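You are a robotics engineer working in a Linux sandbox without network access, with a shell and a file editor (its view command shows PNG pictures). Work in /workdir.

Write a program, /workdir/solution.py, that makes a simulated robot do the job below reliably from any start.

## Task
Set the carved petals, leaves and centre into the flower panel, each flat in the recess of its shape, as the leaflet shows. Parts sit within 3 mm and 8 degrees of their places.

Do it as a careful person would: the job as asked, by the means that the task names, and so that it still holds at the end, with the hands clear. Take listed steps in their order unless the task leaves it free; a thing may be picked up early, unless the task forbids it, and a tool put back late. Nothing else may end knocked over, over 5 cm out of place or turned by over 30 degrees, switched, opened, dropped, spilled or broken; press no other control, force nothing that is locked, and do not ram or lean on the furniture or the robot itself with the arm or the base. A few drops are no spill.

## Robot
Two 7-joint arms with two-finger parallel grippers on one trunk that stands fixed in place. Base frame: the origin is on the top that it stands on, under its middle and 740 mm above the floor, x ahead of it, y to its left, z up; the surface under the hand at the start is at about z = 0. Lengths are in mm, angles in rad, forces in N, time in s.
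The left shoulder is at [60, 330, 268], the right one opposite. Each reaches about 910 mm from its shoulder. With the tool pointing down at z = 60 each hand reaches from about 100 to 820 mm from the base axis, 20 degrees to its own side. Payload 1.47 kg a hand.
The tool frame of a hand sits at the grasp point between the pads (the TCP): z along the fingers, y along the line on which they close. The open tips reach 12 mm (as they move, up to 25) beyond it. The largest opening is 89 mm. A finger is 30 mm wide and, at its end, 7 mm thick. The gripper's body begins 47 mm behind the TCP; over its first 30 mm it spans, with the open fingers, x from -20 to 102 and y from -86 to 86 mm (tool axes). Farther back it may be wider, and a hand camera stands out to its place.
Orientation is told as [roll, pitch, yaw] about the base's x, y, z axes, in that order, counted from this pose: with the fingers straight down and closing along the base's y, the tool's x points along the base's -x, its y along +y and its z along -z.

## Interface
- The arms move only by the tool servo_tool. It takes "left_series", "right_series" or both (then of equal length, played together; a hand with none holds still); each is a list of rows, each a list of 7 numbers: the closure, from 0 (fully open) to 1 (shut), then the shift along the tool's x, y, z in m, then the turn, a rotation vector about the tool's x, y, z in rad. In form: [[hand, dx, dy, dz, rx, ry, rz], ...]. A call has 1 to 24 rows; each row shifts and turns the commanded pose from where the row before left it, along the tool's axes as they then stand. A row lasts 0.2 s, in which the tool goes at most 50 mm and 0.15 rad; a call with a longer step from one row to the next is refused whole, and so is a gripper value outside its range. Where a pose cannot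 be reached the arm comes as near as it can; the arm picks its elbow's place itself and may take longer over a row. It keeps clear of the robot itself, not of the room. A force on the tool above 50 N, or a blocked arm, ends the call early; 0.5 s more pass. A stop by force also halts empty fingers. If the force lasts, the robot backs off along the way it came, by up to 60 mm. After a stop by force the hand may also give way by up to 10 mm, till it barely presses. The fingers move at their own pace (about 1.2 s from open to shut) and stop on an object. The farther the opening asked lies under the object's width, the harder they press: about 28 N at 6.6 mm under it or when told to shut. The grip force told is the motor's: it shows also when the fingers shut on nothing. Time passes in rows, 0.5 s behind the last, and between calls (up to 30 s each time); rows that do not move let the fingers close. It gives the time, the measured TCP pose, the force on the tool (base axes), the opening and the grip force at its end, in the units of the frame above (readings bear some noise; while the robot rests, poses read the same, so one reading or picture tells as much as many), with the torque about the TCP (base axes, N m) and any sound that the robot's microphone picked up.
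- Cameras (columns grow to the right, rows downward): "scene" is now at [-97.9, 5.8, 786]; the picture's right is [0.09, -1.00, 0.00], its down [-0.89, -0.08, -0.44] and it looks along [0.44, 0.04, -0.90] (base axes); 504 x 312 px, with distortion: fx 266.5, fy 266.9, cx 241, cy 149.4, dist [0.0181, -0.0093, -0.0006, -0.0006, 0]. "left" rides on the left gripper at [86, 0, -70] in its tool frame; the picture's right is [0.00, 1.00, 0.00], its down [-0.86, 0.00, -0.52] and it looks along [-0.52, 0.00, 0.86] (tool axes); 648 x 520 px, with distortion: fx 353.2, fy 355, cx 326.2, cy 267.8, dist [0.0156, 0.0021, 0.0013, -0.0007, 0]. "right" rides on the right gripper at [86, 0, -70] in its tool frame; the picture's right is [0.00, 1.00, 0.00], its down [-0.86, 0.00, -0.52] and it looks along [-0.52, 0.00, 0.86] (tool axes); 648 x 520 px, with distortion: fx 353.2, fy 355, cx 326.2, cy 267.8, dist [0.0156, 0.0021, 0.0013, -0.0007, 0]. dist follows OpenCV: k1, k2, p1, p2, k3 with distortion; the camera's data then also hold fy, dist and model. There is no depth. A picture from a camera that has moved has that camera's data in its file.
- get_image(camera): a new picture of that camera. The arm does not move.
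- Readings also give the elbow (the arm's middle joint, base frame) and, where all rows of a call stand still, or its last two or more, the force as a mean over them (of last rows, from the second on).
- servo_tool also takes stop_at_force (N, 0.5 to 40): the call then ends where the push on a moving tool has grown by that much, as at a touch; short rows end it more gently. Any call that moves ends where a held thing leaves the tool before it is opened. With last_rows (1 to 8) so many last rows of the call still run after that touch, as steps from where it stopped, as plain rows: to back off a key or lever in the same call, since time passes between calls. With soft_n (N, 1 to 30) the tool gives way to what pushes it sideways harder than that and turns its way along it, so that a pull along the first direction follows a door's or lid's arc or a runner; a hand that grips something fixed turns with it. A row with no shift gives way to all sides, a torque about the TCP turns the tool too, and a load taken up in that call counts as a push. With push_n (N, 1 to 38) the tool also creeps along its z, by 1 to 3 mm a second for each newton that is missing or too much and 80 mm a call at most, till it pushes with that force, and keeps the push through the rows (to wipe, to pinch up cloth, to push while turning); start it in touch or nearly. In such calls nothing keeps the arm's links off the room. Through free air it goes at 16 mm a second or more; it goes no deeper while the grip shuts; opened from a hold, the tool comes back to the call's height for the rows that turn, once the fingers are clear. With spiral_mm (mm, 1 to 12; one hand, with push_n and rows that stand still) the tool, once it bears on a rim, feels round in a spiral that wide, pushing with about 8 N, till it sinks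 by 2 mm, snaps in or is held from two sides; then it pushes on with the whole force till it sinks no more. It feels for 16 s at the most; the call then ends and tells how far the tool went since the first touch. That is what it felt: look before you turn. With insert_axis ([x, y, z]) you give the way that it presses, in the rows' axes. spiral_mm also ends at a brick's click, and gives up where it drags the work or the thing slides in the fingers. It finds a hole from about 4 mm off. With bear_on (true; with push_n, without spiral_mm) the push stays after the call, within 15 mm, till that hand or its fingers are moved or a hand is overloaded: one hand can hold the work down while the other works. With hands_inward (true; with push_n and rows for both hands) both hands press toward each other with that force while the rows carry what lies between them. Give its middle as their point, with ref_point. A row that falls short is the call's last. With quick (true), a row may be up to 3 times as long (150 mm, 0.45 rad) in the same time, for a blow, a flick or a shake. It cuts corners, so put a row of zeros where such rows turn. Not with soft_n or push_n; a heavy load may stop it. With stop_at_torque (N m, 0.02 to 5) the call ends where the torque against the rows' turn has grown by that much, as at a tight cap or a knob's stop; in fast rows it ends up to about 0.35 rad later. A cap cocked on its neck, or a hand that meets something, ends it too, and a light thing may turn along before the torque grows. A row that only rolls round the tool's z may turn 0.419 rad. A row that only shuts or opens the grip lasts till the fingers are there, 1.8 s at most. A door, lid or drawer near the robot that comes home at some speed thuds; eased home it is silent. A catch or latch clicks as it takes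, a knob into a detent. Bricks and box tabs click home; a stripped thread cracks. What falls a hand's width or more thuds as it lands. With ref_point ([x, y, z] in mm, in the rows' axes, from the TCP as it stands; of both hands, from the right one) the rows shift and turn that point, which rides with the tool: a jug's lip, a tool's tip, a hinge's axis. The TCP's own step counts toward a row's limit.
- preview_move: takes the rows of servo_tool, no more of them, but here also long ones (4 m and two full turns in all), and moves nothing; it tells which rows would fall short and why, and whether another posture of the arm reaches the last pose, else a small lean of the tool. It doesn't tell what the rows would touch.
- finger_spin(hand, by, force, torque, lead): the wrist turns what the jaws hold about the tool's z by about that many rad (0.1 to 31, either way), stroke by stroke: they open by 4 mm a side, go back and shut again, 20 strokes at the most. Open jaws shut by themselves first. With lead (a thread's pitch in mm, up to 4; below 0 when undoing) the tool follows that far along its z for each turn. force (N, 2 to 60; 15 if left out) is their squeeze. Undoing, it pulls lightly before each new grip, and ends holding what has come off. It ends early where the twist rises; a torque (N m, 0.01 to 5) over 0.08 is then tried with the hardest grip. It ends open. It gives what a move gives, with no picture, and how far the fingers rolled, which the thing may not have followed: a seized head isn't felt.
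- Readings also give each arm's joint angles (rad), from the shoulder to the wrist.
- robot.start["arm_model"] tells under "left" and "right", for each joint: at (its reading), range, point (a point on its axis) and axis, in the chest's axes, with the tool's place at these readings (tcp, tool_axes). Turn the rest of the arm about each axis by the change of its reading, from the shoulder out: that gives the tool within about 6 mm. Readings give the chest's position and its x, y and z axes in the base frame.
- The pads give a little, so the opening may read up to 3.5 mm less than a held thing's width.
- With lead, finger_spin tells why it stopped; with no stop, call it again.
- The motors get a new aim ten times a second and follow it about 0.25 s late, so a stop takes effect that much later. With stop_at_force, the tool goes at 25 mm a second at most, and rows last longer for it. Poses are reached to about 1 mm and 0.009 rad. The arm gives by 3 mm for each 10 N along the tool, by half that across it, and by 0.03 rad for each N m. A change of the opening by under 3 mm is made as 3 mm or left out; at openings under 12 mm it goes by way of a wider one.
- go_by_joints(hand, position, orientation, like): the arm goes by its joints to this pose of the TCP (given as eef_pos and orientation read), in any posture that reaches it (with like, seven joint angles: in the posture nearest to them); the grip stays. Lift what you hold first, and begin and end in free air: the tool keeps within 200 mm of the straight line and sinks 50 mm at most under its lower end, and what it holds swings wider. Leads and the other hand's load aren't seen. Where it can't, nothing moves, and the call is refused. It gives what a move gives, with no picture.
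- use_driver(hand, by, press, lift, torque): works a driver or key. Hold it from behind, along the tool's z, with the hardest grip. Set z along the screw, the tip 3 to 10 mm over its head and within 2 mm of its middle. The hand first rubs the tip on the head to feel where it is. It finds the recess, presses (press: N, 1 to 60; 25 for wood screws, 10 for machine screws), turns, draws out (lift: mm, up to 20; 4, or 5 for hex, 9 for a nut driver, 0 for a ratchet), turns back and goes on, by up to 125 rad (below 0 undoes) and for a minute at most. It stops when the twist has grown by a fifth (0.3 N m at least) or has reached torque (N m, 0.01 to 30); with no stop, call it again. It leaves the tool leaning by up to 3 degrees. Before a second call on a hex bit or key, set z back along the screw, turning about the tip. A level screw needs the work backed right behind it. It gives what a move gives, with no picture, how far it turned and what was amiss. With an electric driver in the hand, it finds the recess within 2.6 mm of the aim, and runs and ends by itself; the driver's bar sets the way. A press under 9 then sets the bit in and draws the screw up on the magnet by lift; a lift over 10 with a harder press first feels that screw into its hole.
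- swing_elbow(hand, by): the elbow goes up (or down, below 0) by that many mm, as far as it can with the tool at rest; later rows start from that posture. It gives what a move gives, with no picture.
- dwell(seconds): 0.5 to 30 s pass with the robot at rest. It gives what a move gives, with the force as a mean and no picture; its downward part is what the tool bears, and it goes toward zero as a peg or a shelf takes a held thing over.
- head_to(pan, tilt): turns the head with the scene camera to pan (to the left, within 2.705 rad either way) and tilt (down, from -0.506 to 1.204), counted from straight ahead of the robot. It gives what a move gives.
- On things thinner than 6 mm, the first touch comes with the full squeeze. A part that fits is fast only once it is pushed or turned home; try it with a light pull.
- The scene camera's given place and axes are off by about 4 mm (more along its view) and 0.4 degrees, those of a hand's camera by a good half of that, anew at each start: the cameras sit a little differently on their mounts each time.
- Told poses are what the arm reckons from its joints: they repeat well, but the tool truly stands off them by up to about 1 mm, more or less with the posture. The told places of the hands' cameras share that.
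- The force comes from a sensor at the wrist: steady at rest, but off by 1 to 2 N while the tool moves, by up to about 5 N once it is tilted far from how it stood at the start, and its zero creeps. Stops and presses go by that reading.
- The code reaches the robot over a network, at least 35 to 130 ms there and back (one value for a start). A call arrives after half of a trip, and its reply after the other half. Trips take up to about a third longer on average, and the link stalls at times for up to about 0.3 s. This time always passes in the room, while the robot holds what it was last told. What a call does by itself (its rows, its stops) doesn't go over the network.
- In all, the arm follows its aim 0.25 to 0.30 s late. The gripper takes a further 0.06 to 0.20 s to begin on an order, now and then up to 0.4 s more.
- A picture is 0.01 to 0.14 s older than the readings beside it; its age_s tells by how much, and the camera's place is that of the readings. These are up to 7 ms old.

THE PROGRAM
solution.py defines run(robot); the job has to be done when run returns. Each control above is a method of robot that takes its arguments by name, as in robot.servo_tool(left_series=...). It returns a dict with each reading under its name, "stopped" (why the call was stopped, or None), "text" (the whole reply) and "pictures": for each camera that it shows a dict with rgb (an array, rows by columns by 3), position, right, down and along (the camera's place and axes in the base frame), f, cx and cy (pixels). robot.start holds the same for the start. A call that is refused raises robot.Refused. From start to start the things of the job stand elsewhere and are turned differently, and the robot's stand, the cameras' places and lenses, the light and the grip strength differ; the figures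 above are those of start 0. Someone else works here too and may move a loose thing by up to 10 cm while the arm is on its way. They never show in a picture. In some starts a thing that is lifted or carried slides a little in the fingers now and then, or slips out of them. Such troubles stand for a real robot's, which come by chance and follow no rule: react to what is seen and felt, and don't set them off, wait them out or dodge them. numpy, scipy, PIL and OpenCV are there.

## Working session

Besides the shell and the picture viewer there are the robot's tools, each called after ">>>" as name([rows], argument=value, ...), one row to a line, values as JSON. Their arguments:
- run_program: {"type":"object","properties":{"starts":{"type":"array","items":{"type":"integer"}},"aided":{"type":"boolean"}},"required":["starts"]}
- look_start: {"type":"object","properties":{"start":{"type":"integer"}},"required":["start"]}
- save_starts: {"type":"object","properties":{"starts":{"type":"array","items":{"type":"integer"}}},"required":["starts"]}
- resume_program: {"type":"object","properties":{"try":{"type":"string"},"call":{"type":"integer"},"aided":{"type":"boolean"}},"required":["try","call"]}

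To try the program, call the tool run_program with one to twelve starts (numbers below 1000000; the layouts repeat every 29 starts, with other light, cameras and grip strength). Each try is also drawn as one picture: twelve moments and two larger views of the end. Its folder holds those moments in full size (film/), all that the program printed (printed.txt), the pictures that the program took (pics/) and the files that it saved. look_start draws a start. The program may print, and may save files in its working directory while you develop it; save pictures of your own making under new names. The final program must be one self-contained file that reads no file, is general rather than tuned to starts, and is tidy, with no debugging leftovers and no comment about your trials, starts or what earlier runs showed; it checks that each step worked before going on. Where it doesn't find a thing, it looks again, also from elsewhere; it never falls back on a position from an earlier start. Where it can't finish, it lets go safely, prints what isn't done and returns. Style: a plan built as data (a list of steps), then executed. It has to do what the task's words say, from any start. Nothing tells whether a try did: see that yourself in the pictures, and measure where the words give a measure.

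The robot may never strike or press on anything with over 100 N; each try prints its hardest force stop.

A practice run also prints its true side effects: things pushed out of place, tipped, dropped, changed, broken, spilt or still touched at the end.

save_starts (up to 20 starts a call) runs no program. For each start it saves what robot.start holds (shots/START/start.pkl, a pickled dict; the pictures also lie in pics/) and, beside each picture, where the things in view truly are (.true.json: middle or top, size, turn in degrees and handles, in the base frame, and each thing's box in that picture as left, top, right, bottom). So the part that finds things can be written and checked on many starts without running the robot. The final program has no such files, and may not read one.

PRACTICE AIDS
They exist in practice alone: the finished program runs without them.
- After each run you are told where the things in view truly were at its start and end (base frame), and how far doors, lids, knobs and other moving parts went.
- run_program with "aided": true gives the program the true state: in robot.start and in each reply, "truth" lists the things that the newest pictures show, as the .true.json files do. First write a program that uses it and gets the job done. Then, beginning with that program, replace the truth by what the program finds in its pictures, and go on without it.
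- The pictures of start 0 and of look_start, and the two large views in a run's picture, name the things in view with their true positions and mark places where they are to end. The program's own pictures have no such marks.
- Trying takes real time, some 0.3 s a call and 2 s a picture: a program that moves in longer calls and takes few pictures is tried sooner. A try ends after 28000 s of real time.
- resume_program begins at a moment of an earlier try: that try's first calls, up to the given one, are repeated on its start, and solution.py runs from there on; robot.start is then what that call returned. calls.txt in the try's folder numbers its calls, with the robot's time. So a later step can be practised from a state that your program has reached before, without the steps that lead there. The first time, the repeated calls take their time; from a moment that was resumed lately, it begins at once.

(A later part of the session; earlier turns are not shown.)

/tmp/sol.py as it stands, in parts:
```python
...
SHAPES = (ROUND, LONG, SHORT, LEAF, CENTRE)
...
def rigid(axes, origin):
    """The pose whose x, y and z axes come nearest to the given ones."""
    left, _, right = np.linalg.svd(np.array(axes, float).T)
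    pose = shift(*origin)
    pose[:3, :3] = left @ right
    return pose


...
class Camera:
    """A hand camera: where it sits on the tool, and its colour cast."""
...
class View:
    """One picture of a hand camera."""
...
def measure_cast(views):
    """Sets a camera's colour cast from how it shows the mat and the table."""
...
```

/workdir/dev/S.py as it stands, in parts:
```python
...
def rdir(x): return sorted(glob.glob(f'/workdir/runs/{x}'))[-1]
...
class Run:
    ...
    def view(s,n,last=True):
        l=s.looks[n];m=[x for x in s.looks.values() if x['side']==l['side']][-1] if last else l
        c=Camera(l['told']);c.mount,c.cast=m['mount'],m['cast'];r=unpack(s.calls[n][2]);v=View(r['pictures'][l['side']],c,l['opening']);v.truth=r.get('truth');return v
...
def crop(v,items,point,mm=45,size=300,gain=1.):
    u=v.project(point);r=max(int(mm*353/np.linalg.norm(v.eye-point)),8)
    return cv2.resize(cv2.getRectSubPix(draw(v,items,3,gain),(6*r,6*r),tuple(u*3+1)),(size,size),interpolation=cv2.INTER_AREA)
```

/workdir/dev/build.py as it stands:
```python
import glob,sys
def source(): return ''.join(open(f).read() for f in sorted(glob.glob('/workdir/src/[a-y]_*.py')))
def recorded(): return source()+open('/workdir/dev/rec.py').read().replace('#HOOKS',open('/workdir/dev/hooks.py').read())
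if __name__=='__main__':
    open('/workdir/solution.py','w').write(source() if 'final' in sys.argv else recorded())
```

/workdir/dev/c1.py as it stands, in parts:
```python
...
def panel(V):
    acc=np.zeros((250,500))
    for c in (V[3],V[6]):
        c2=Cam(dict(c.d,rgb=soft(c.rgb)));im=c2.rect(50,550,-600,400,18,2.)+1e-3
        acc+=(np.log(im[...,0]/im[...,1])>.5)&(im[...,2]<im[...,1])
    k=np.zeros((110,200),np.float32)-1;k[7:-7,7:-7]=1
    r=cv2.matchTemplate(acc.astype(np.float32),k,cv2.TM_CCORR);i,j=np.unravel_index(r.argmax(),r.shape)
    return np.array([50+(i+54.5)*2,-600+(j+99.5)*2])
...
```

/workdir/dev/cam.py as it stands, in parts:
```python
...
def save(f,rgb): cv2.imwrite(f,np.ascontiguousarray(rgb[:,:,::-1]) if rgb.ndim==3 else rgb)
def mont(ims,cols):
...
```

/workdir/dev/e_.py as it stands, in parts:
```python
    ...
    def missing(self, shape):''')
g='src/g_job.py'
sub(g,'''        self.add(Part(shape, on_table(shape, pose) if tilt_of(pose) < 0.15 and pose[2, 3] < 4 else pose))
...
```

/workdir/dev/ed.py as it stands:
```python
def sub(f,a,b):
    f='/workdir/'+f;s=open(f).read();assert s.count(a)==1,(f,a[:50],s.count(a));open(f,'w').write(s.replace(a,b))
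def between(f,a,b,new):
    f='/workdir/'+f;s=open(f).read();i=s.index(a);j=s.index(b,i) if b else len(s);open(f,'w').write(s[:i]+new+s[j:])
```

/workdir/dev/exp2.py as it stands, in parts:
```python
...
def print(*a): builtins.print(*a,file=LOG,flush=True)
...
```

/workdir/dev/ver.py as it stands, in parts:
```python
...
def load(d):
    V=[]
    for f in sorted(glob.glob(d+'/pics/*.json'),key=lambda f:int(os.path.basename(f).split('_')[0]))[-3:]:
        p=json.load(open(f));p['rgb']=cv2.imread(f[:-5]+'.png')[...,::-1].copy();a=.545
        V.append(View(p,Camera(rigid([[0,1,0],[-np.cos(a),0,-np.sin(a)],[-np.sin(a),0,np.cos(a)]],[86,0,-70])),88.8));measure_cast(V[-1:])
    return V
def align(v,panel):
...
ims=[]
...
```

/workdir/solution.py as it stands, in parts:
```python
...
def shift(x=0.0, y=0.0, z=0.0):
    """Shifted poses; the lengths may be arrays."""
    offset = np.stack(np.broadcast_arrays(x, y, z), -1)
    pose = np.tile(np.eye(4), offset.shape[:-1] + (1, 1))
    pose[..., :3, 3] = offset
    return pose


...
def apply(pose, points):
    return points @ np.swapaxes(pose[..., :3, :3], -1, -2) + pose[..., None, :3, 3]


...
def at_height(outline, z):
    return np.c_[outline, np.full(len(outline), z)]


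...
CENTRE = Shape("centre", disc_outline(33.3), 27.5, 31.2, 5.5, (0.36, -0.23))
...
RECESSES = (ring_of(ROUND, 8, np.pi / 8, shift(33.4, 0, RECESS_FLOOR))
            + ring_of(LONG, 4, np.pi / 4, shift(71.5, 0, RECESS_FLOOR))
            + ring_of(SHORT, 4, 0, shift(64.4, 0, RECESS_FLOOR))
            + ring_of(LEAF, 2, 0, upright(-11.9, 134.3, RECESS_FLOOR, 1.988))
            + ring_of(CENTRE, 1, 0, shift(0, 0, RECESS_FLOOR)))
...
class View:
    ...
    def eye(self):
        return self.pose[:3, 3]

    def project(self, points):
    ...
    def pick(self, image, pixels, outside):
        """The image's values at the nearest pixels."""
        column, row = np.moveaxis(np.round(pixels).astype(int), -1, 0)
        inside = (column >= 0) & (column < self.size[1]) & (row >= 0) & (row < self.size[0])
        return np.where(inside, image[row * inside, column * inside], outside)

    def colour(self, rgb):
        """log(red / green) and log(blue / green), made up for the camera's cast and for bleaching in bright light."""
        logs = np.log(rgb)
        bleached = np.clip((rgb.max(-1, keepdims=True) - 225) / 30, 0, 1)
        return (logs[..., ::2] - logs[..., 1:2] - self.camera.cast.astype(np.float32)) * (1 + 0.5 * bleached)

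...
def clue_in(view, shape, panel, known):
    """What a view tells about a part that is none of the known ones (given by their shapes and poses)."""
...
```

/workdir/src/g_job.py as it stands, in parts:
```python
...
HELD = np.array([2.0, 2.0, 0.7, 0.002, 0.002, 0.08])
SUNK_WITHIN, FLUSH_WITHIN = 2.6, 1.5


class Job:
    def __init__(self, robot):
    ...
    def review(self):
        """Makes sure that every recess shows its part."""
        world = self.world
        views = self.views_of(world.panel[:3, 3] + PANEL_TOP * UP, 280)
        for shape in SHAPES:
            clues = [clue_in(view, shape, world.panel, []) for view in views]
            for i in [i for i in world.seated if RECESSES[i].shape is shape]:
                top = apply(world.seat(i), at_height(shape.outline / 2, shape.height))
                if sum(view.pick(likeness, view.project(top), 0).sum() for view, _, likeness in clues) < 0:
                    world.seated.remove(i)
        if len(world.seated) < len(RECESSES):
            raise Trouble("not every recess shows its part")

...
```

>>> run_program(starts=[52155,126344,140923,185726,210573,309033,463101,564475,590907,767230,777738,924614])

```text
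start 52155: the program ran to its end; ended at 1051 s after 636 calls; force stops 0; side effects: none; picture: runs/036_start52155/film.png
truly, at the start (base frame, mm): round petal middle [196.0, -156.0, 10.0], turned 138.0 degrees; round petal middle [439.0, -154.0, 10.0], turned -134.0 degrees; round petal middle [548.0, -352.0, 10.0], turned -156.0 degrees; round petal middle [359.0, -297.0, 10.0], turned -9.0 degrees; round petal middle [454.0, -318.0, 10.0], turned -34.0 degrees; round petal middle [435.0, -217.0, 10.0], turned 85.0 degrees; round petal middle [191.0, -223.0, 10.0], turned 86.0 degrees; round petal middle [491.0, -392.0, 10.0], turned -35.0 degrees; long petal middle [298.0, 372.0, 8.0], turned 81.0 degrees; long petal middle [244.0, 241.0, 8.0], turned 150.0 degrees; long petal middle [202.0, 109.0, 8.0], turned -50.0 degrees; long petal middle [556.0, 311.0, 8.0], turned 19.0 degrees; short petal middle [450.0, 248.0, 8.0], turned -76.0 degrees; short petal middle [480.0, 155.0, 8.0], turned 36.0 degrees; short petal middle [432.0, 324.0, 8.0], turned 70.0 degrees; short petal middle [316.0, 273.0, 8.0], turned 85.0 degrees
truly, at the end (base frame, mm): round petal middle [293.0, -63.0, 22.0], turned -156.0 degrees; round petal middle [337.0, -81.0, 22.0], turned -68.0 degrees; round petal middle [311.0, -20.0, 22.0], turned 112.0 degrees; round petal middle [355.0, -38.0, 22.0], turned 23.0 degrees; round petal middle [293.0, -37.0, 22.0], turned 152.0 degrees; round petal middle [355.0, -63.0, 22.0], turned -21.0 degrees; round petal middle [311.0, -81.0, 22.0], turned -115.0 degrees; round petal middle [337.0, -19.0, 22.0], turned 63.0 degrees; long petal middle [274.0, -100.0, 20.0], turned -135.0 degrees; long petal middle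 [374.0, 0.0, 20.0], turned 45.0 degrees; long petal middle [274.0, 0.0, 20.0], turned 135.0 degrees; long petal middle [374.0, -100.0, 20.0], turned -45.0 degrees; short petal middle [324.0, -114.0, 20.0], turned -90.0 degrees; short petal middle [260.0, -50.0, 20.0], turned 180.0 degrees; short petal middle [388.0, -50.0, 20.0], turned 0.0 degrees; short petal middle [324.0, 14.0, 20.0], turned 91.0 degrees
Setting the round petal aside to take it anew.
Looking for the round petal again: the fingers do not hold the round petal as they should.
Looking for the leaf again: a part slipped out of the left hand.

start 126344: the program ran to its end; ended at 850 s after 541 calls; force stops 0; side effects: none; picture: runs/036_start126344/film.png
truly, at the start (base frame, mm): round petal middle [477.0, -303.0, 10.0], turned -131.0 degrees; round petal middle [206.0, -129.0, 10.0], turned 117.0 degrees; round petal middle [174.0, -225.0, 10.0], turned -25.0 degrees; round petal middle [567.0, -333.0, 10.0], turned -4.0 degrees; round petal middle [201.0, -290.0, 10.0], turned -5.0 degrees; round petal middle [371.0, -412.0, 10.0], turned 102.0 degrees; round petal middle [489.0, -225.0, 10.0], turned 54.0 degrees; round petal middle [428.0, -330.0, 10.0], turned -65.0 degrees; long petal middle [177.0, 28.0, 8.0], turned -56.0 degrees; long petal middle [472.0, 166.0, 8.0], turned 58.0 degrees; short petal middle [334.0, 322.0, 8.0], turned 126.0 degrees; short petal middle [404.0, 194.0, 8.0], turned 89.0 degrees; short petal middle [328.0, 202.0, 8.0], turned -170.0 degrees; carved leaf middle [535.0, 364.0, 8.0], turned -74.0 degrees; carved leaf middle [481.0, -107.0, 8.0], turned -110.0 degrees; flower centre middle [371.0, -306.0, 16.0], turned 27.0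 degrees
truly, at the end (base frame, mm): round petal middle [337.0, -80.0, 22.0], turned -67.0 degrees; round petal middle [355.0, -63.0, 22.0], turned -16.0 degrees; round petal middle [311.0, -19.0, 22.0], turned 115.0 degrees; round petal middle [293.0, -38.0, 22.0], turned 156.0 degrees; round petal middle [355.0, -37.0, 22.0], turned 24.0 degrees; round petal middle [293.0, -62.0, 22.0], turned -157.0 degrees; round petal middle [337.0, -19.0, 22.0], turned 69.0 degrees; round petal middle [311.0, -80.0, 22.0], turned -112.0 degrees; long petal middle [273.0, -100.0, 20.0], turned -135.0 degrees; long petal middle [274.0, 1.0, 20.0], turned 135.0 degrees; long petal middle [375.0, 0.0, 20.0], turned 45.0 degrees; long petal middle [375.0, -100.0, 20.0], turned -45.0 degrees; short petal middle [260.0, -50.0, 20.0], turned -179.0 degrees; short petal middle [324.0, 14.0, 20.0], turned 90.0 degrees; short petal middle [324.0, -114.0, 20.0], turned -90.0 degrees; short petal middle [388.0, -50.0, 20.0], turned 0.0 degrees
Setting the round petal aside to take it anew.

start 140923: the program ran to its end; ended at 1034 s after 637 calls; force stops 0; side effects: none; picture: runs/036_start140923/film.png
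truly, at the start (base frame, mm): round petal middle [302.0, -338.0, 10.0], turned -71.0 degrees; round petal middle [480.0, -153.0, 10.0], turned -178.0 degrees; round petal middle [190.0, 1.0, 10.0], turned 62.0 degrees; round petal middle [324.0, -198.0, 10.0], turned -108.0 degrees; round petal middle [433.0, -320.0, 10.0], turned -26.0 degrees; round petal middle [155.0, -158.0, 10.0], turned -92.0 degrees; round petal middle [180.0, -97.0, 10.0], turned -95.0 degrees; round petal middle [597.0, -341.0, 10.0], turned -135.0 degrees; long petal middle [619.0, 400.0, 8.0], turned 31.0 degrees; long petal middle [486.0, 357.0, 8.0], turned 9.0 degrees; long petal middle [144.0, 395.0, 8.0], turned -162.0 degrees; long petal middle [271.0, 278.0, 8.0], turned 151.0 degrees; short petal middle [86.0, 192.0, 8.0], turned -173.0 degrees; short petal middle [359.0, 385.0, 8.0], turned -16.0 degrees; short petal middle [492.0, 257.0, 8.0], turned -79.0 degrees; short petal middle [162.0, 98.0, 8.0], turned -145.0 degrees
truly, at the end (base frame, mm): round petal middle [293.0, -13.0, 22.0], turned -157.0 degrees; round petal middle [336.0, -31.0, 22.0], turned -65.0 degrees; round petal middle [311.0, 31.0, 22.0], turned 111.0 degrees; round petal middle [355.0, -12.0, 22.0], turned -25.0 degrees; round petal middle [337.0, 31.0, 22.0], turned 65.0 degrees; round petal middle [311.0, -31.0, 22.0], turned -111.0 degrees; round petal middle [293.0, 13.0, 22.0], turned 158.0 degrees; round petal middle [354.0, 13.0, 22.0], turned 23.0 degrees; long petal middle [274.0, -50.0, 20.0], turned -135.0 degrees; long petal middle [375.0, -50.0, 20.0], turned -45.0 degrees; long petal middle [374.0, 50.0, 20.0], turned 45.0 degrees; long petal middle [274.0, 50.0, 20.0], turned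 135.0 degrees; short petal middle [324.0, 64.0, 20.0], turned 91.0 degrees; short petal middle [324.0, -64.0, 20.0], turned -90.0 degrees; short petal middle [260.0, 0.0, 20.0], turned 180.0 degrees; short petal middle [388.0, 0.0, 20.0], turned 0.0 degrees
Looking for the round petal again: a part slipped out of the right hand.
Looking for the short petal again: the fingers do not hold the short petal as they should.
Looking for the short petal again: a part slipped out of the right hand.

start 185726: the program ran to its end; ended at 811 s after 523 calls; force stops 0; side effects: none; picture: runs/036_start185726/film.png
truly, at the start (base frame, mm): round petal middle [289.0, -340.0, 10.0], turned 97.0 degrees; round petal middle [386.0, -280.0, 10.0], turned -78.0 degrees; round petal middle [186.0, -372.0, 10.0], turned 0.0 degrees; round petal middle [424.0, -14.0, 10.0], turned 26.0 degrees; round petal middle [496.0, -263.0, 10.0], turned 110.0 degrees; round petal middle [381.0, -377.0, 10.0], turned 180.0 degrees; round petal middle [165.0, -88.0, 10.0], turned 171.0 degrees; round petal middle [226.0, -288.0, 10.0], turned 25.0 degrees; long petal middle [280.0, 305.0, 8.0], turned 165.0 degrees; long petal middle [330.0, 438.0, 8.0], turned 17.0 degrees; long petal middle [442.0, 311.0, 8.0], turned -156.0 degrees; long petal middle [429.0, 234.0, 8.0], turned -68.0 degrees; short petal middle [87.0, 50.0, 8.0], turned 128.0 degrees; short petal middle [404.0, 437.0, 8.0], turned 98.0 degrees; short petal middle [198.0, 345.0, 8.0], turned 23.0 degrees; short petal middle [517.0, 343.0, 8.0], turned -36.0 degrees
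truly, at the end (base frame, mm): round petal middle [244.0, 13.0, 22.0], turned 155.0 degrees; round petal middle [286.0, -31.0, 22.0], turned -66.0 degrees; round petal middle [305.0, 12.0, 22.0], turned 22.0 degrees; round petal middle [305.0, -13.0, 22.0], turned -21.0 degrees; round petal middle [261.0, 31.0, 22.0], turned 112.0 degrees; round petal middle [244.0, -13.0, 22.0], turned -159.0 degrees; round petal middle [287.0, 31.0, 22.0], turned 69.0 degrees; round petal middle [261.0, -31.0, 22.0], turned -112.0 degrees; long petal middle [324.0, 50.0, 20.0], turned 45.0 degrees; long petal middle [324.0, -50.0, 20.0], turned -45.0 degrees; long petal middle [224.0, 51.0, 20.0], turned 135.0 degrees; long petal middle [224.0, -50.0, 20.0], turned -135.0 degrees; short petal middle [274.0, 64.0, 20.0], turned 91.0 degrees; short petal middle [338.0, 1.0, 20.0], turned 0.0 degrees; short petal middle [209.0, 0.0, 20.0], turned -180.0 degrees; short petal middle [274.0, -64.0, 20.0], turned -90.0 degrees

start 210573: the program ran to its end; ended at 869 s after 555 calls; force stops 0; side effects: none; picture: runs/036_start210573/film.png
truly, at the start (base frame, mm): round petal middle [313.0, -234.0, 10.0], turned -169.0 degrees; round petal middle [450.0, -370.0, 10.0], turned 23.0 degrees; round petal middle [297.0, -333.0, 10.0], turned -159.0 degrees; round petal middle [487.0, -264.0, 10.0], turned -87.0 degrees; round petal middle [249.0, -233.0, 10.0], turned 36.0 degrees; round petal middle [528.0, -351.0, 10.0], turned -108.0 degrees; round petal middle [434.0, -228.0, 10.0], turned -49.0 degrees; round petal middle [146.0, -71.0, 10.0], turned -179.0 degrees; long petal middle [416.0, 360.0, 8.0], turned 58.0 degrees; long petal middle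 [193.0, 92.0, 8.0], turned -112.0 degrees; long petal middle [438.0, -14.0, 8.0], turned -87.0 degrees; long petal middle [426.0, 448.0, 8.0], turned -102.0 degrees; short petal middle [313.0, 305.0, 8.0], turned -147.0 degrees; short petal middle [190.0, 339.0, 8.0], turned 140.0 degrees; short petal middle [100.0, 121.0, 8.0], turned -100.0 degrees; short petal middle [423.0, 272.0, 8.0], turned 83.0 degrees
truly, at the end (base frame, mm): round petal middle [293.0, 13.0, 22.0], turned 156.0 degrees; round petal middle [337.0, 31.0, 22.0], turned 67.0 degrees; round petal middle [336.0, -31.0, 22.0], turned -68.0 degrees; round petal middle [311.0, -31.0, 22.0], turned -107.0 degrees; round petal middle [354.0, -13.0, 22.0], turned -24.0 degrees; round petal middle [355.0, 13.0, 22.0], turned 24.0 degrees; round petal middle [293.0, -13.0, 22.0], turned -158.0 degrees; round petal middle [311.0, 30.0, 22.0], turned 113.0 degrees; long petal middle [374.0, -50.0, 20.0], turned -45.0 degrees; long petal middle [274.0, 51.0, 20.0], turned 135.0 degrees; long petal middle [375.0, 51.0, 20.0], turned 45.0 degrees; long petal middle [274.0, -50.0, 20.0], turned -135.0 degrees; short petal middle [324.0, 64.0, 20.0], turned 90.0 degrees; short petal middle [388.0, 0.0, 20.0], turned 1.0 degrees; short petal middle [324.0, -63.0, 20.0], turned -89.0 degrees; short petal middle [260.0, 0.0, 20.0], turned -180.0 degrees
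Looking for the long petal again: the fingers do not hold the long petal as they should.
Not done: not every recess shows its part. Still to be set: 1 x centre.

start 309033: the program ran to its end; ended at 873 s after 537 calls; force stops 0; side effects: none; picture: runs/036_start309033/film.png
truly, at the start (base frame, mm): round petal middle [186.0, -351.0, 10.0], turned 46.0 degrees; round petal middle [435.0, -420.0, 10.0], turned 42.0 degrees; round petal middle [422.0, -512.0, 10.0], turned 130.0 degrees; round petal middle [449.0, -227.0, 10.0], turned 28.0 degrees; round petal middle [165.0, -272.0, 10.0], turned -176.0 degrees; round petal middle [291.0, -475.0, 10.0], turned 78.0 degrees; round petal middle [559.0, -407.0, 10.0], turned 67.0 degrees; round petal middle [492.0, -490.0, 10.0], turned -70.0 degrees; long petal middle [548.0, 101.0, 8.0], turned 172.0 degrees; long petal middle [311.0, 163.0, 8.0], turned -1.0 degrees; long petal middle [171.0, 21.0, 8.0], turned 179.0 degrees; long petal middle [323.0, 71.0, 8.0], turned 54.0 degrees; short petal middle [419.0, 290.0, 8.0], turned 106.0 degrees; short petal middle [550.0, 250.0, 8.0], turned -172.0 degrees; short petal middle [163.0, -45.0, 8.0], turned -146.0 degrees; carved leaf middle [472.0, 6.0, 8.0], turned 149.0 degrees
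truly, at the end (base frame, mm): round petal middle [355.0, -162.0, 22.0], turned -26.0 degrees; round petal middle [311.0, -119.0, 22.0], turned 111.0 degrees; round petal middle [293.0, -163.0, 22.0], turned -158.0 degrees; round petal middle [337.0, -181.0, 22.0], turned -63.0 degrees; round petal middle [337.0, -119.0, 22.0], turned 66.0 degrees; round petal middle [294.0, -137.0, 22.0], turned 155.0 degrees; round petal middle [354.0, -137.0, 22.0], turned 23.0 degrees; round petal middle [311.0, -180.0, 22.0], turned -112.0 degrees; long petal middle [274.0, -100.0, 20.0], turned 136.0 degrees; long petal middle [374.0, -100.0, 20.0], turned 45.0 degrees; long petal middle [274.0, -200.0, 20.0], turned -135.0 degrees; long petal middle [374.0, -201.0, 20.0], turned -44.0 degrees; short petal middle [324.0, -214.0, 20.0], turned -90.0 degrees; short petal middle [324.0, -85.0, 20.0], turned 90.0 degrees; short petal middle [388.0, -150.0, 20.0], turned 1.0 degrees; short petal middle [260.0, -150.0, 20.0], turned -179.0 degrees

start 463101: the program ran to its end; ended at 907 s after 550 calls; force stops 0; side effects: none; picture: runs/036_start463101/film.png
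truly, at the start (base frame, mm): round petal middle [505.0, -386.0, 10.0], turned 164.0 degrees; round petal middle [370.0, -375.0, 10.0], turned -71.0 degrees; round petal middle [291.0, -273.0, 10.0], turned 165.0 degrees; round petal middle [384.0, -146.0, 10.0], turned 59.0 degrees; round petal middle [273.0, -358.0, 10.0], turned 59.0 degrees; round petal middle [88.0, -183.0, 10.0], turned 59.0 degrees; round petal middle [460.0, -295.0, 10.0], turned -177.0 degrees; round petal middle [486.0, -249.0, 10.0], turned 176.0 degrees; long petal middle [77.0, 115.0, 8.0], turned -46.0 degrees; long petal middle [235.0, 447.0, 8.0], turned 2.0 degrees; long petal middle [357.0, 418.0, 8.0], turned -155.0 degrees; long petal middle [367.0, 314.0, 8.0], turned 177.0 degrees; short petal middle [503.0, 338.0, 8.0], turned 98.0 degrees; short petal middle [471.0, 472.0, 8.0], turned 92.0 degrees; short petal middle [163.0, 213.0, 8.0], turned 103.0 degrees; short petal middle [203.0, 294.0, 8.0], turned -126.0 degrees
truly, at the end (base frame, mm): round petal middle [243.0, 13.0, 22.0], turned 153.0 degrees; round petal middle [261.0, -30.0, 22.0], turned -112.0 degrees; round petal middle [261.0, 31.0, 22.0], turned 111.0 degrees; round petal middle [304.0, 13.0, 22.0], turned 22.0 degrees; round petal middle [287.0, 31.0, 22.0], turned 64.0 degrees; round petal middle [305.0, -13.0, 22.0], turned -20.0 degrees; round petal middle [287.0, -31.0, 22.0], turned -68.0 degrees; round petal middle [243.0, -13.0, 22.0], turned -158.0 degrees; long petal middle [224.0, -50.0, 20.0], turned -135.0 degrees; long petal middle [324.0, -50.0, 20.0], turned -45.0 degrees; long petal middle [224.0, 50.0, 20.0], turned 135.0 degrees; long petal middle [324.0, 51.0, 20.0], turned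 45.0 degrees; short petal middle [210.0, 0.0, 20.0], turned -178.0 degrees; short petal middle [274.0, -64.0, 20.0], turned -90.0 degrees; short petal middle [274.0, 65.0, 20.0], turned 90.0 degrees; short petal middle [338.0, 0.0, 20.0], turned 0.0 degrees
Looking for the round petal again: a part slipped out of the left hand.

start 564475: the program ran to its end; ended at 833 s after 542 calls; force stops 0; side effects: none; picture: runs/036_start564475/film.png
truly, at the start (base frame, mm): round petal middle [511.0, -347.0, 10.0], turned 73.0 degrees; round petal middle [460.0, -241.0, 10.0], turned 30.0 degrees; round petal middle [261.0, -423.0, 10.0], turned -121.0 degrees; round petal middle [441.0, -294.0, 10.0], turned 170.0 degrees; round petal middle [335.0, -368.0, 10.0], turned -162.0 degrees; round petal middle [126.0, -257.0, 10.0], turned -24.0 degrees; round petal middle [400.0, -428.0, 10.0], turned -137.0 degrees; round petal middle [209.0, -392.0, 10.0], turned 14.0 degrees; long petal middle [421.0, 192.0, 8.0], turned 150.0 degrees; long petal middle [174.0, 276.0, 8.0], turned -97.0 degrees; long petal middle [141.0, -9.0, 8.0], turned 174.0 degrees; long petal middle [373.0, 363.0, 8.0], turned 26.0 degrees; short petal middle [299.0, 407.0, 8.0], turned -112.0 degrees; short petal middle [301.0, 229.0, 8.0], turned -103.0 degrees; short petal middle [447.0, 390.0, 8.0], turned -37.0 degrees; short petal middle [519.0, 221.0, 8.0], turned 58.0 degrees
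truly, at the end (base frame, mm): round petal middle [293.0, -62.0, 22.0], turned -160.0 degrees; round petal middle [311.0, -20.0, 22.0], turned 113.0 degrees; round petal middle [337.0, -19.0, 22.0], turned 69.0 degrees; round petal middle [293.0, -37.0, 22.0], turned 156.0 degrees; round petal middle [337.0, -81.0, 22.0], turned -63.0 degrees; round petal middle [355.0, -37.0, 22.0], turned 22.0 degrees; round petal middle [311.0, -80.0, 22.0], turned -113.0 degrees; round petal middle [355.0, -63.0, 22.0], turned -23.0 degrees; long petal middle [273.0, -100.0, 20.0], turned -135.0 degrees; long petal middle [374.0, 0.0, 20.0], turned 46.0 degrees; long petal middle [274.0, 0.0, 20.0], turned 135.0 degrees; long petal middle [375.0, -100.0, 20.0], turned -46.0 degrees; short petal middle [324.0, 15.0, 20.0], turned 91.0 degrees; short petal middle [388.0, -50.0, 20.0], turned 0.0 degrees; short petal middle [324.0, -114.0, 20.0], turned -90.0 degrees; short petal middle [260.0, -50.0, 20.0], turned -180.0 degrees

start 590907: the program ran to its end; ended at 988 s after 605 calls; force stops 0; side effects: none; picture: runs/036_start590907/film.png
truly, at the start (base frame, mm): round petal middle [301.0, -366.0, 10.0], turned -34.0 degrees; round petal middle [459.0, -164.0, 10.0], turned 82.0 degrees; round petal middle [447.0, -44.0, 10.0], turned 13.0 degrees; round petal middle [356.0, -350.0, 10.0], turned 53.0 degrees; round petal middle [228.0, -355.0, 10.0], turned 114.0 degrees; round petal middle [533.0, -387.0, 10.0], turned 129.0 degrees; round petal middle [567.0, -312.0, 10.0], turned 31.0 degrees; long petal middle [205.0, 344.0, 8.0], turned -151.0 degrees; long petal middle [297.0, 261.0, 8.0], turned 120.0 degrees; long petal middle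 [402.0, 323.0, 8.0], turned 25.0 degrees; long petal middle [484.0, 290.0, 8.0], turned -154.0 degrees; short petal middle [159.0, 249.0, 8.0], turned -153.0 degrees; short petal middle [430.0, 439.0, 8.0], turned 26.0 degrees; short petal middle [291.0, 430.0, 8.0], turned 128.0 degrees; carved leaf middle [457.0, 114.0, 8.0], turned -129.0 degrees; carved leaf middle [441.0, -317.0, 8.0], turned -54.0 degrees
truly, at the end (base frame, mm): round petal middle [337.0, -81.0, 22.0], turned -65.0 degrees; round petal middle [336.0, -19.0, 22.0], turned 69.0 degrees; round petal middle [354.0, -38.0, 22.0], turned 22.0 degrees; round petal middle [293.0, -62.0, 22.0], turned -159.0 degrees; round petal middle [355.0, -63.0, 22.0], turned -22.0 degrees; round petal middle [293.0, -37.0, 22.0], turned 156.0 degrees; round petal middle [311.0, -80.0, 22.0], turned -113.0 degrees; round petal middle [311.0, -20.0, 22.0], turned 112.0 degrees; long petal middle [274.0, -100.0, 20.0], turned -135.0 degrees; long petal middle [374.0, 0.0, 20.0], turned 44.0 degrees; long petal middle [375.0, -101.0, 20.0], turned -45.0 degrees; long petal middle [274.0, 1.0, 20.0], turned 135.0 degrees; short petal middle [260.0, -50.0, 20.0], turned 180.0 degrees; short petal middle [324.0, -114.0, 20.0], turned -90.0 degrees; short petal middle [388.0, -50.0, 20.0], turned 1.0 degrees; short petal middle [324.0, 14.0, 20.0], turned 91.0 degrees
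Looking for the short petal again: a part slipped out of the left hand.

start 767230: the program ran to its end; ended at 747 s after 494 calls; force stops 0; side effects: none; picture: runs/036_start767230/film.png
truly, at the start (base frame, mm): round petal middle [324.0, -425.0, 10.0], turned 107.0 degrees; round petal middle [275.0, -311.0, 10.0], turned -100.0 degrees; round petal middle [445.0, -28.0, 10.0], turned 58.0 degrees; round petal middle [398.0, -420.0, 10.0], turned 143.0 degrees; round petal middle [489.0, -429.0, 10.0], turned 127.0 degrees; round petal middle [187.0, -265.0, 10.0], turned 69.0 degrees; round petal middle [444.0, -172.0, 10.0], turned -33.0 degrees; round petal middle [176.0, -334.0, 10.0], turned 143.0 degrees; long petal middle [164.0, 211.0, 8.0], turned 123.0 degrees; long petal middle [528.0, 260.0, 8.0], turned -35.0 degrees; long petal middle [259.0, 364.0, 8.0], turned -155.0 degrees; long petal middle [281.0, 231.0, 8.0], turned -109.0 degrees; short petal middle [370.0, 269.0, 8.0], turned -27.0 degrees; short petal middle [418.0, 370.0, 8.0], turned 9.0 degrees; short petal middle [141.0, 49.0, 8.0], turned -126.0 degrees; short petal middle [538.0, 399.0, 8.0], turned -86.0 degrees
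truly, at the end (base frame, mm): round petal middle [294.0, -37.0, 22.0], turned 155.0 degrees; round petal middle [337.0, -80.0, 22.0], turned -67.0 degrees; round petal middle [336.0, -19.0, 22.0], turned 68.0 degrees; round petal middle [311.0, -80.0, 22.0], turned -112.0 degrees; round petal middle [293.0, -63.0, 22.0], turned -159.0 degrees; round petal middle [355.0, -37.0, 22.0], turned 25.0 degrees; round petal middle [312.0, -19.0, 22.0], turned 112.0 degrees; round petal middle [355.0, -63.0, 22.0], turned -23.0 degrees; long petal middle [374.0, 0.0, 20.0], turned 45.0 degrees; long petal middle [274.0, -100.0, 20.0], turned -135.0 degrees; long petal middle [274.0, 0.0, 20.0], turned 135.0 degrees; long petal middle [374.0, -100.0, 20.0], turned -45.0 degrees; short petal middle [324.0, -114.0, 20.0], turned -90.0 degrees; short petal middle [388.0, -50.0, 20.0], turned 1.0 degrees; short petal middle [260.0, -50.0, 20.0], turned -180.0 degrees; short petal middle [324.0, 14.0, 20.0], turned 91.0 degrees

start 777738: the program ran to its end; ended at 1424 s after 873 calls; force stops 0; side effects: none; picture: runs/036_start777738/film.png
truly, at the start (base frame, mm): round petal middle [163.0, -456.0, 10.0], turned -145.0 degrees; round petal middle [235.0, -426.0, 10.0], turned -143.0 degrees; round petal middle [433.0, -170.0, 10.0], turned 148.0 degrees; round petal middle [315.0, -392.0, 10.0], turned -49.0 degrees; round petal middle [283.0, -515.0, 10.0], turned -94.0 degrees; round petal middle [337.0, -472.0, 10.0], turned -130.0 degrees; round petal middle [418.0, -461.0, 10.0], turned 101.0 degrees; round petal middle [487.0, -520.0, 10.0], turned -25.0 degrees; long petal middle [159.0, 87.0, 8.0], turned 137.0 degrees; long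 petal middle [473.0, 122.0, 8.0], turned 152.0 degrees; long petal middle [595.0, 145.0, 8.0], turned -9.0 degrees; short petal middle [314.0, 72.0, 8.0], turned -128.0 degrees; short petal middle [287.0, 189.0, 8.0], turned -179.0 degrees; short petal middle [481.0, 192.0, 8.0], turned -132.0 degrees; short petal middle [494.0, -210.0, 8.0], turned 176.0 degrees; carved leaf middle [448.0, 282.0, 8.0], turned 25.0 degrees
truly, at the end (base frame, mm): round petal middle [337.0, -180.0, 22.0], turned -67.0 degrees; round petal middle [311.0, -181.0, 22.0], turned -111.0 degrees; round petal middle [355.0, -163.0, 22.0], turned -21.0 degrees; round petal middle [312.0, -119.0, 22.0], turned 113.0 degrees; round petal middle [293.0, -163.0, 22.0], turned -162.0 degrees; round petal middle [293.0, -137.0, 22.0], turned 154.0 degrees; round petal middle [337.0, -119.0, 22.0], turned 66.0 degrees; round petal middle [355.0, -137.0, 22.0], turned 28.0 degrees; long petal middle [374.0, -100.0, 20.0], turned 46.0 degrees; long petal middle [274.0, -200.0, 20.0], turned -134.0 degrees; long petal middle [374.0, -200.0, 20.0], turned -44.0 degrees; long petal middle [274.0, -99.0, 20.0], turned 136.0 degrees; short petal middle [324.0, -214.0, 20.0], turned -89.0 degrees; short petal middle [324.0, -86.0, 20.0], turned 90.0 degrees; short petal middle [260.0, -150.0, 20.0], turned -180.0 degrees; short petal middle [388.0, -150.0, 20.0], turned 0.0 degrees
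Looking for the round petal again: the fingers do not hold the round petal as they should.
Looking for the round petal again: a part slipped out of the right hand.
Setting the round petal aside to take it anew.
Setting the round petal aside to take it anew.
Looking for the round petal again: a part slipped out of the left hand.
Looking for the long petal again: a part slipped out of the right hand.
Looking for the short petal again: a part slipped out of the left hand.

start 924614: the program ran to its end; ended at 951 s after 569 calls; force stops 0; side effects: none; picture: runs/036_start924614/film.png
truly, at the start (base frame, mm): round petal middle [359.0, -407.0, 10.0], turned 76.0 degrees; round petal middle [288.0, -367.0, 10.0], turned 117.0 degrees; round petal middle [196.0, -82.0, 10.0], turned 105.0 degrees; round petal middle [418.0, -324.0, 10.0], turned -133.0 degrees; round petal middle [322.0, -279.0, 10.0], turned 121.0 degrees; round petal middle [128.0, -205.0, 10.0], turned -125.0 degrees; round petal middle [481.0, -83.0, 10.0], turned -176.0 degrees; round petal middle [484.0, -185.0, 10.0], turned -58.0 degrees; long petal middle [302.0, 254.0, 8.0], turned 169.0 degrees; long petal middle [570.0, 281.0, 8.0], turned 115.0 degrees; long petal middle [103.0, 112.0, 8.0], turned 86.0 degrees; long petal middle [219.0, 419.0, 8.0], turned 97.0 degrees; short petal middle [137.0, 206.0, 8.0], turned 47.0 degrees; short petal middle [378.0, 419.0, 8.0], turned -62.0 degrees; short petal middle [213.0, 60.0, 8.0], turned -55.0 degrees; short petal middle [564.0, 351.0, 8.0], turned 173.0 degrees
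truly, at the end (base frame, mm): round petal middle [336.0, -19.0, 22.0], turned 70.0 degrees; round petal middle [293.0, -63.0, 22.0], turned -154.0 degrees; round petal middle [312.0, -19.0, 22.0], turned 112.0 degrees; round petal middle [355.0, -37.0, 22.0], turned 24.0 degrees; round petal middle [294.0, -37.0, 22.0], turned 156.0 degrees; round petal middle [312.0, -81.0, 22.0], turned -112.0 degrees; round petal middle [355.0, -62.0, 22.0], turned -22.0 degrees; round petal middle [336.0, -80.0, 22.0], turned -67.0 degrees; long petal middle [274.0, 0.0, 20.0], turned 135.0 degrees; long petal middle [375.0, 1.0, 20.0], turned 45.0 degrees; long petal middle [274.0, -100.0, 20.0], turned -135.0 degrees; long petal middle [374.0, -101.0, 20.0], turned -44.0 degrees; short petal middle [388.0, -50.0, 20.0], turned 1.0 degrees; short petal middle [324.0, -114.0, 20.0], turned -90.0 degrees; short petal middle [260.0, -50.0, 20.0], turned -179.0 degrees; short petal middle [324.0, 14.0, 20.0], turned 91.0 degrees
Looking for the round petal again: the fingers do not hold the round petal as they should.
```

```bash
cd /workdir/dev; export OMP_NUM_THREADS=1 OPENBLAS_NUM_THREADS=1; cmp /workdir/solution.py final_v4.py && echo same; python ver.py 036 324,-50 324,-50 324,0 274,0 324,0 324,-150 274,0 324,-50 324,-50 324,-50 324,-150 324,-50
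cat > t6.py <<'E'
import sys;sys.argv=['x','none']
exec(open('ver.py').read().split('ims=[]\nfor d,c')[0])
V=load(rdir('036_start210573'));panel=shift(324,0);ims=[]
for v in V:
    align(v,panel);seat=panel@RECESSES[18].pose;top=apply(seat,at_height(CENTRE.outline/2,CENTRE.height))
    c=clue_in(v,CENTRE,panel,[]);u=v.project(top)
    print(v.eye.round(),'cast',v.camera.cast,'likeness',v.pick(c.likeness,u,0).mean().round(2),'colour',np.mean([v.colour(v.rgb[int(y),int(x)]) for x,y in u],0),'rgb',np.mean([v.rgb[int(y),int(x)] for x,y in u],0).round())
    ims.append(crop(v,[],top.mean(0),75,380,1.2))
save('/tmp/b.png',mont(ims,3))
E
cp /tmp/a.png /tmp/a036.png; python t6.py
```

```text
same
52155 leaf 0.2 -0.2 y0 t4 | leaf 1.4 -0.2 y0 t2 | cent 0.6 +0.3 y0 t4 | long 0.4 +0.0 y0 t2
126344 leaf 1.0 -0.1 y1 t3 | leaf 1.0 -0.1 y0 t2 | cent 0.7 +0.3 y0 t3 | long 0.2 +0.1 y0 t1
140923 leaf 0.5 -0.3 y0 t4 | leaf 0.8 +0.2 y1 t1 | cent 0.2 +0.4 y0 t4 | long 0.2 +0.0 y0 t1
185726 leaf 0.6 -0.0 y0 t2 | leaf 0.9 +0.3 y1 t1 | cent 0.5 +0.4 y0 t3 | long 0.3 -0.0 y0 t2
210573 leaf 0.5 -0.3 y0 t2 | leaf 1.0 +0.0 y0 t2 | cent 0.8 -0.0 y0 t3 | long 0.3 +0.0 y1 t1
309033 leaf 0.8 -0.3 y0 t2 | leaf 0.6 -0.2 y0 t1 | cent 0.3 +0.1 y0 t4 | long 0.3 -0.2 y0 t2
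463101 leaf 1.0 -0.4 y0 t2 | leaf 0.5 +0.5 y1 t2 | cent 0.5 +0.3 y0 t2 | long 0.2 -0.0 y0 t1
564475 leaf 0.8 -0.0 y0 t2 | leaf 1.0 +0.1 y1 t1 | cent 0.7 +0.4 y0 t3 | long 0.1 -0.0 y1 t1
590907 leaf 0.3 +0.1 y0 t4 | leaf 0.8 -0.1 y0 t1 | cent 0.0 +0.5 y0 t3 | long 0.1 +0.0 y0 t1
767230 leaf 0.9 -0.1 y0 t2 | leaf 1.1 -0.1 y1 t1 | cent 0.8 +0.3 y0 t3 | long 0.4 -0.1 y0 t2
777738 leaf 0.4 -0.3 y0 t2 | leaf 1.2 -0.3 y0 t2 | cent 0.4 -0.1 y0 t3 | long 0.6 -0.0 y1 t2
924614 leaf 0.5 -0.1 y0 t3 | leaf 0.9 +0.1 y0 t2 | cent 0.6 +0.5 y0 t2 | long 0.3 -0.1 y0 t1
[182.  68. 248.] cast [ 0.03 -0.01] likeness -0.11 colour [ 0.44 -0.31] rgb [55. 34. 25.]
[359.  42. 291.] cast [0.03 0.01] likeness 0.37 colour [ 0.4  -0.29] rgb [62. 40. 30.]
[ 422. -124.  248.] cast [0.04 0.01] likeness -0.31 colour [ 0.42 -0.33] rgb [63. 40. 29.]
```

View /tmp/a036.png

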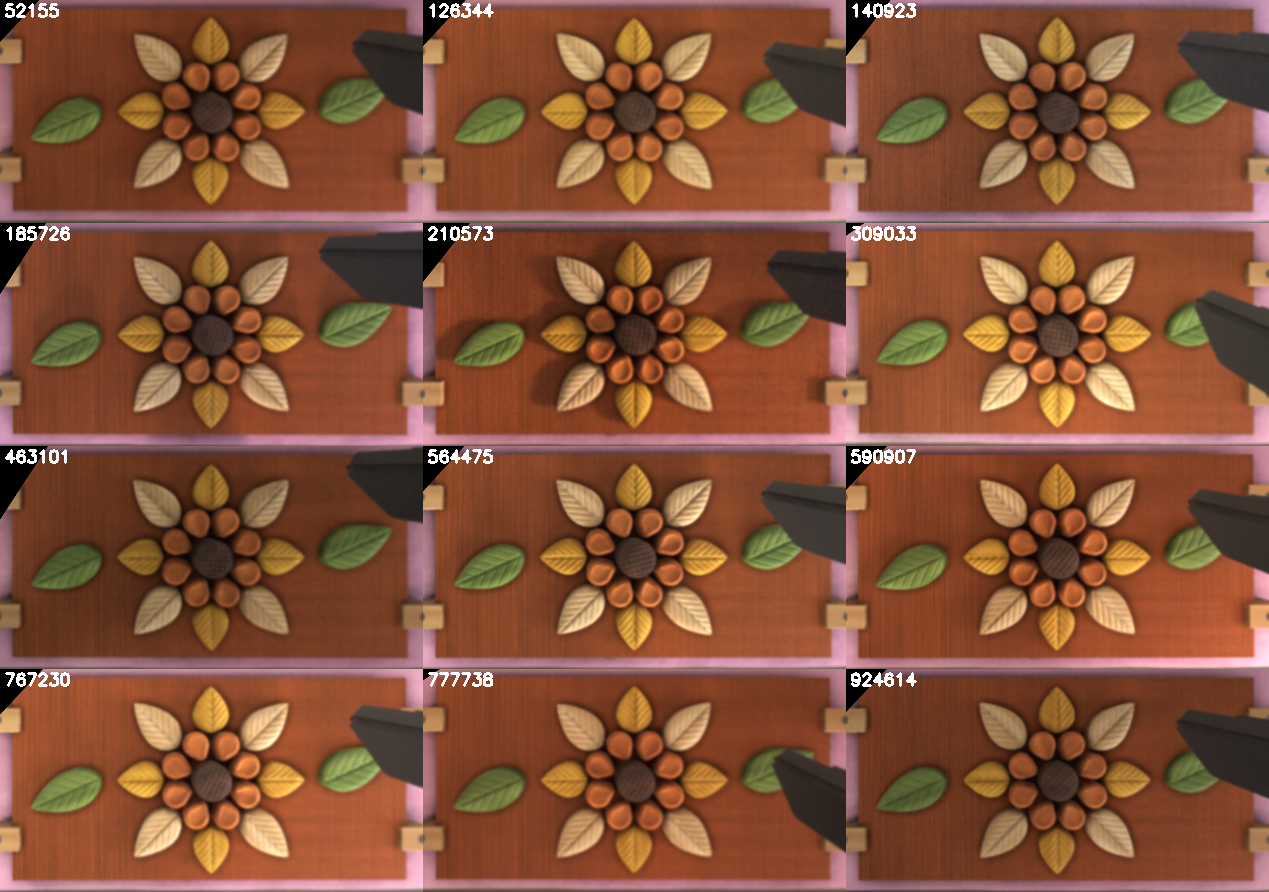

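View /tmp/b.png

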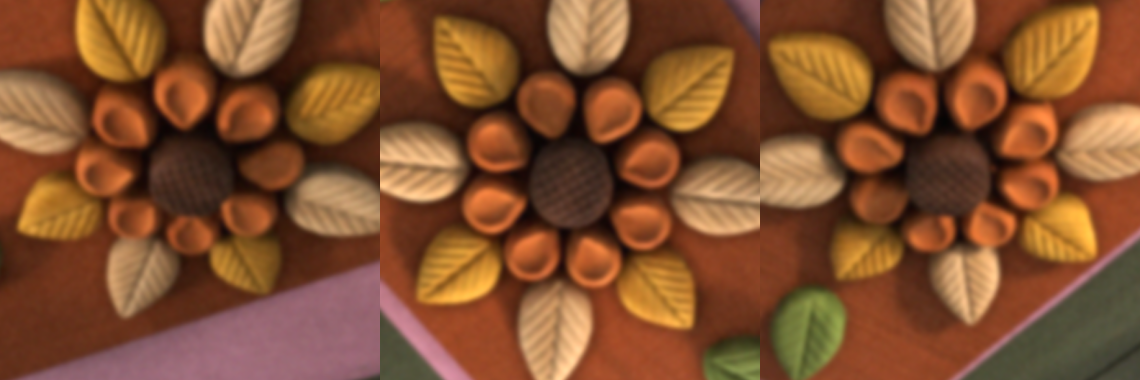

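```bash
cd /workdir/dev; export OMP_NUM_THREADS=1 OPENBLAS_NUM_THREADS=1; cat > t7.py <<'E'
from S import *
import json
P={'035':'324,-150 324,-50 324,-150 324,-50 324,0 324,-50 324,-50 274,-200 324,-50 324,0 324,-150 324,-150','036':'324,-50 324,-50 324,0 274,0 324,0 324,-150 274,0 324,-50 324,-50 324,-50 324,-150 324,-50'}
def views(d):
    F=sorted(glob.glob(d+'/pics/*.json'),key=lambda f:int(os.path.basename(f).split('_')[0]));F=[f for f in F if 'scene' not in f and not os.path.basename(f).startswith('000')]
    a=.545;cams={h:Camera(rigid([[0,1,0],[-np.cos(a),0,-np.sin(a)],[-np.sin(a),0,np.cos(a)]],[86,0,-70])) for h in('left','right')};V=[]
    for f in F[:18]+F[-3:]:
        p=json.load(open(f));p['rgb']=cv2.imread(f[:-5]+'.png')[...,::-1].copy();V.append(View(p,cams['left' if 'left' in f else 'right'],88.8))
    measure_cast(V[:6]);measure_cast(V[6:12]);return V[12:15],V[-3:]
res={(s.name,k):[] for s in SHAPES for k in('empty','full')}
for run,cs in P.items():
  for d,c in zip(sorted(glob.glob(f'/workdir/runs/{run}_*'),key=lambda d:int(d.split('start')[1])),cs.split()):
    panel=shift(*map(float,c.split(',')))
    for k,V in zip(('empty','full'),views(d)):
        for s in SHAPES:
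            C=[clue_in(v,s,panel,[]) for v in V]
            for r in RECESSES:
                if r.shape is s:
                    top=apply(panel@r.pose,at_height(s.outline/2,s.height));L=np.array([v.pick(l,v.project(top),0) for v,_,l in C]);seen=np.array([v.pick(~h,v.project(top),False) for v,h,_ in C])
                    res[s.name,k].append(L.sum()/max(seen.sum(),1))
for k,v in res.items(): v=np.sort(v);print(k,len(v),v[:3],np.median(v).round(2),v[-3:])
E
timeout 570 python t7.py
```

```text
('round petal', 'empty') 192 [-0.97 -0.96 -0.96] -0.85 [-0.64 -0.6  -0.58]
('round petal', 'full') 192 [-0.12  0.01  0.11] 0.77 [0.99 0.99 1.  ]
('long petal', 'empty') 96 [-1. -1. -1.] -0.98 [-0.76 -0.71 -0.61]
('long petal', 'full') 96 [0.68 0.79 0.8 ] 1.0 [1. 1. 1.]
('short petal', 'empty') 96 [-1. -1. -1.] -1.0 [-1. -1. -1.]
('short petal', 'full') 96 [0.76 0.79 0.84] 1.0 [1. 1. 1.]
('leaf', 'empty') 48 [-1. -1. -1.] -1.0 [-1. -1. -1.]
('leaf', 'full') 48 [0.89 0.92 0.97] 1.0 [1. 1. 1.]
('centre', 'empty') 24 [-1. -1. -1.] -0.99 [-0.93 -0.93 -0.83]
('centre', 'full') 24 [-0.06  0.73  0.74] 0.99 [1. 1. 1.]
```

```bash
cd /workdir/dev; export OMP_NUM_THREADS=1 OPENBLAS_NUM_THREADS=1; python - <<'E'
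from ed import *
sub('src/g_job.py','''                if sum(view.pick(likeness, view.project(top), 0).sum() for view, _, likeness in clues) < 0:
                    world.seated.remove(i)
''','''                votes = np.array([view.pick(likeness, view.project(top), 0) for view, _, likeness in clues])
                if votes.sum() < EMPTY_LIKENESS * np.count_nonzero(votes):
                    world.seated.remove(i)
''')
sub('src/g_job.py','''SUNK_WITHIN, FLUSH_WITHIN = 2.6, 1.5
''','''SUNK_WITHIN, FLUSH_WITHIN = 2.6, 1.5
# A recess that looks less like its part than this (on a scale from -1 to 1) is taken to be empty.
EMPTY_LIKENESS = -0.35
''')
E
python lint.py | grep -v "undefined top"; python build.py final; cp /workdir/solution.py final_v5.py; diff final_v4.py final_v5.py; python -m py_compile /workdir/solution.py && echo ok; rm -rf /workdir/__pycache__
```

```text
1933 lines
1428a1429,1430
> # A recess that looks less like its part than this (on a scale from -1 to 1) is taken to be empty.
> EMPTY_LIKENESS = -0.35
1657c1659,1660
<                 if sum(view.pick(likeness, view.project(top), 0).sum() for view, _, likeness in clues) < 0:
---
>                 votes = np.array([view.pick(likeness, view.project(top), 0) for view, _, likeness in clues])
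>                 if votes.sum() < EMPTY_LIKENESS * np.count_nonzero(votes):
ok
```

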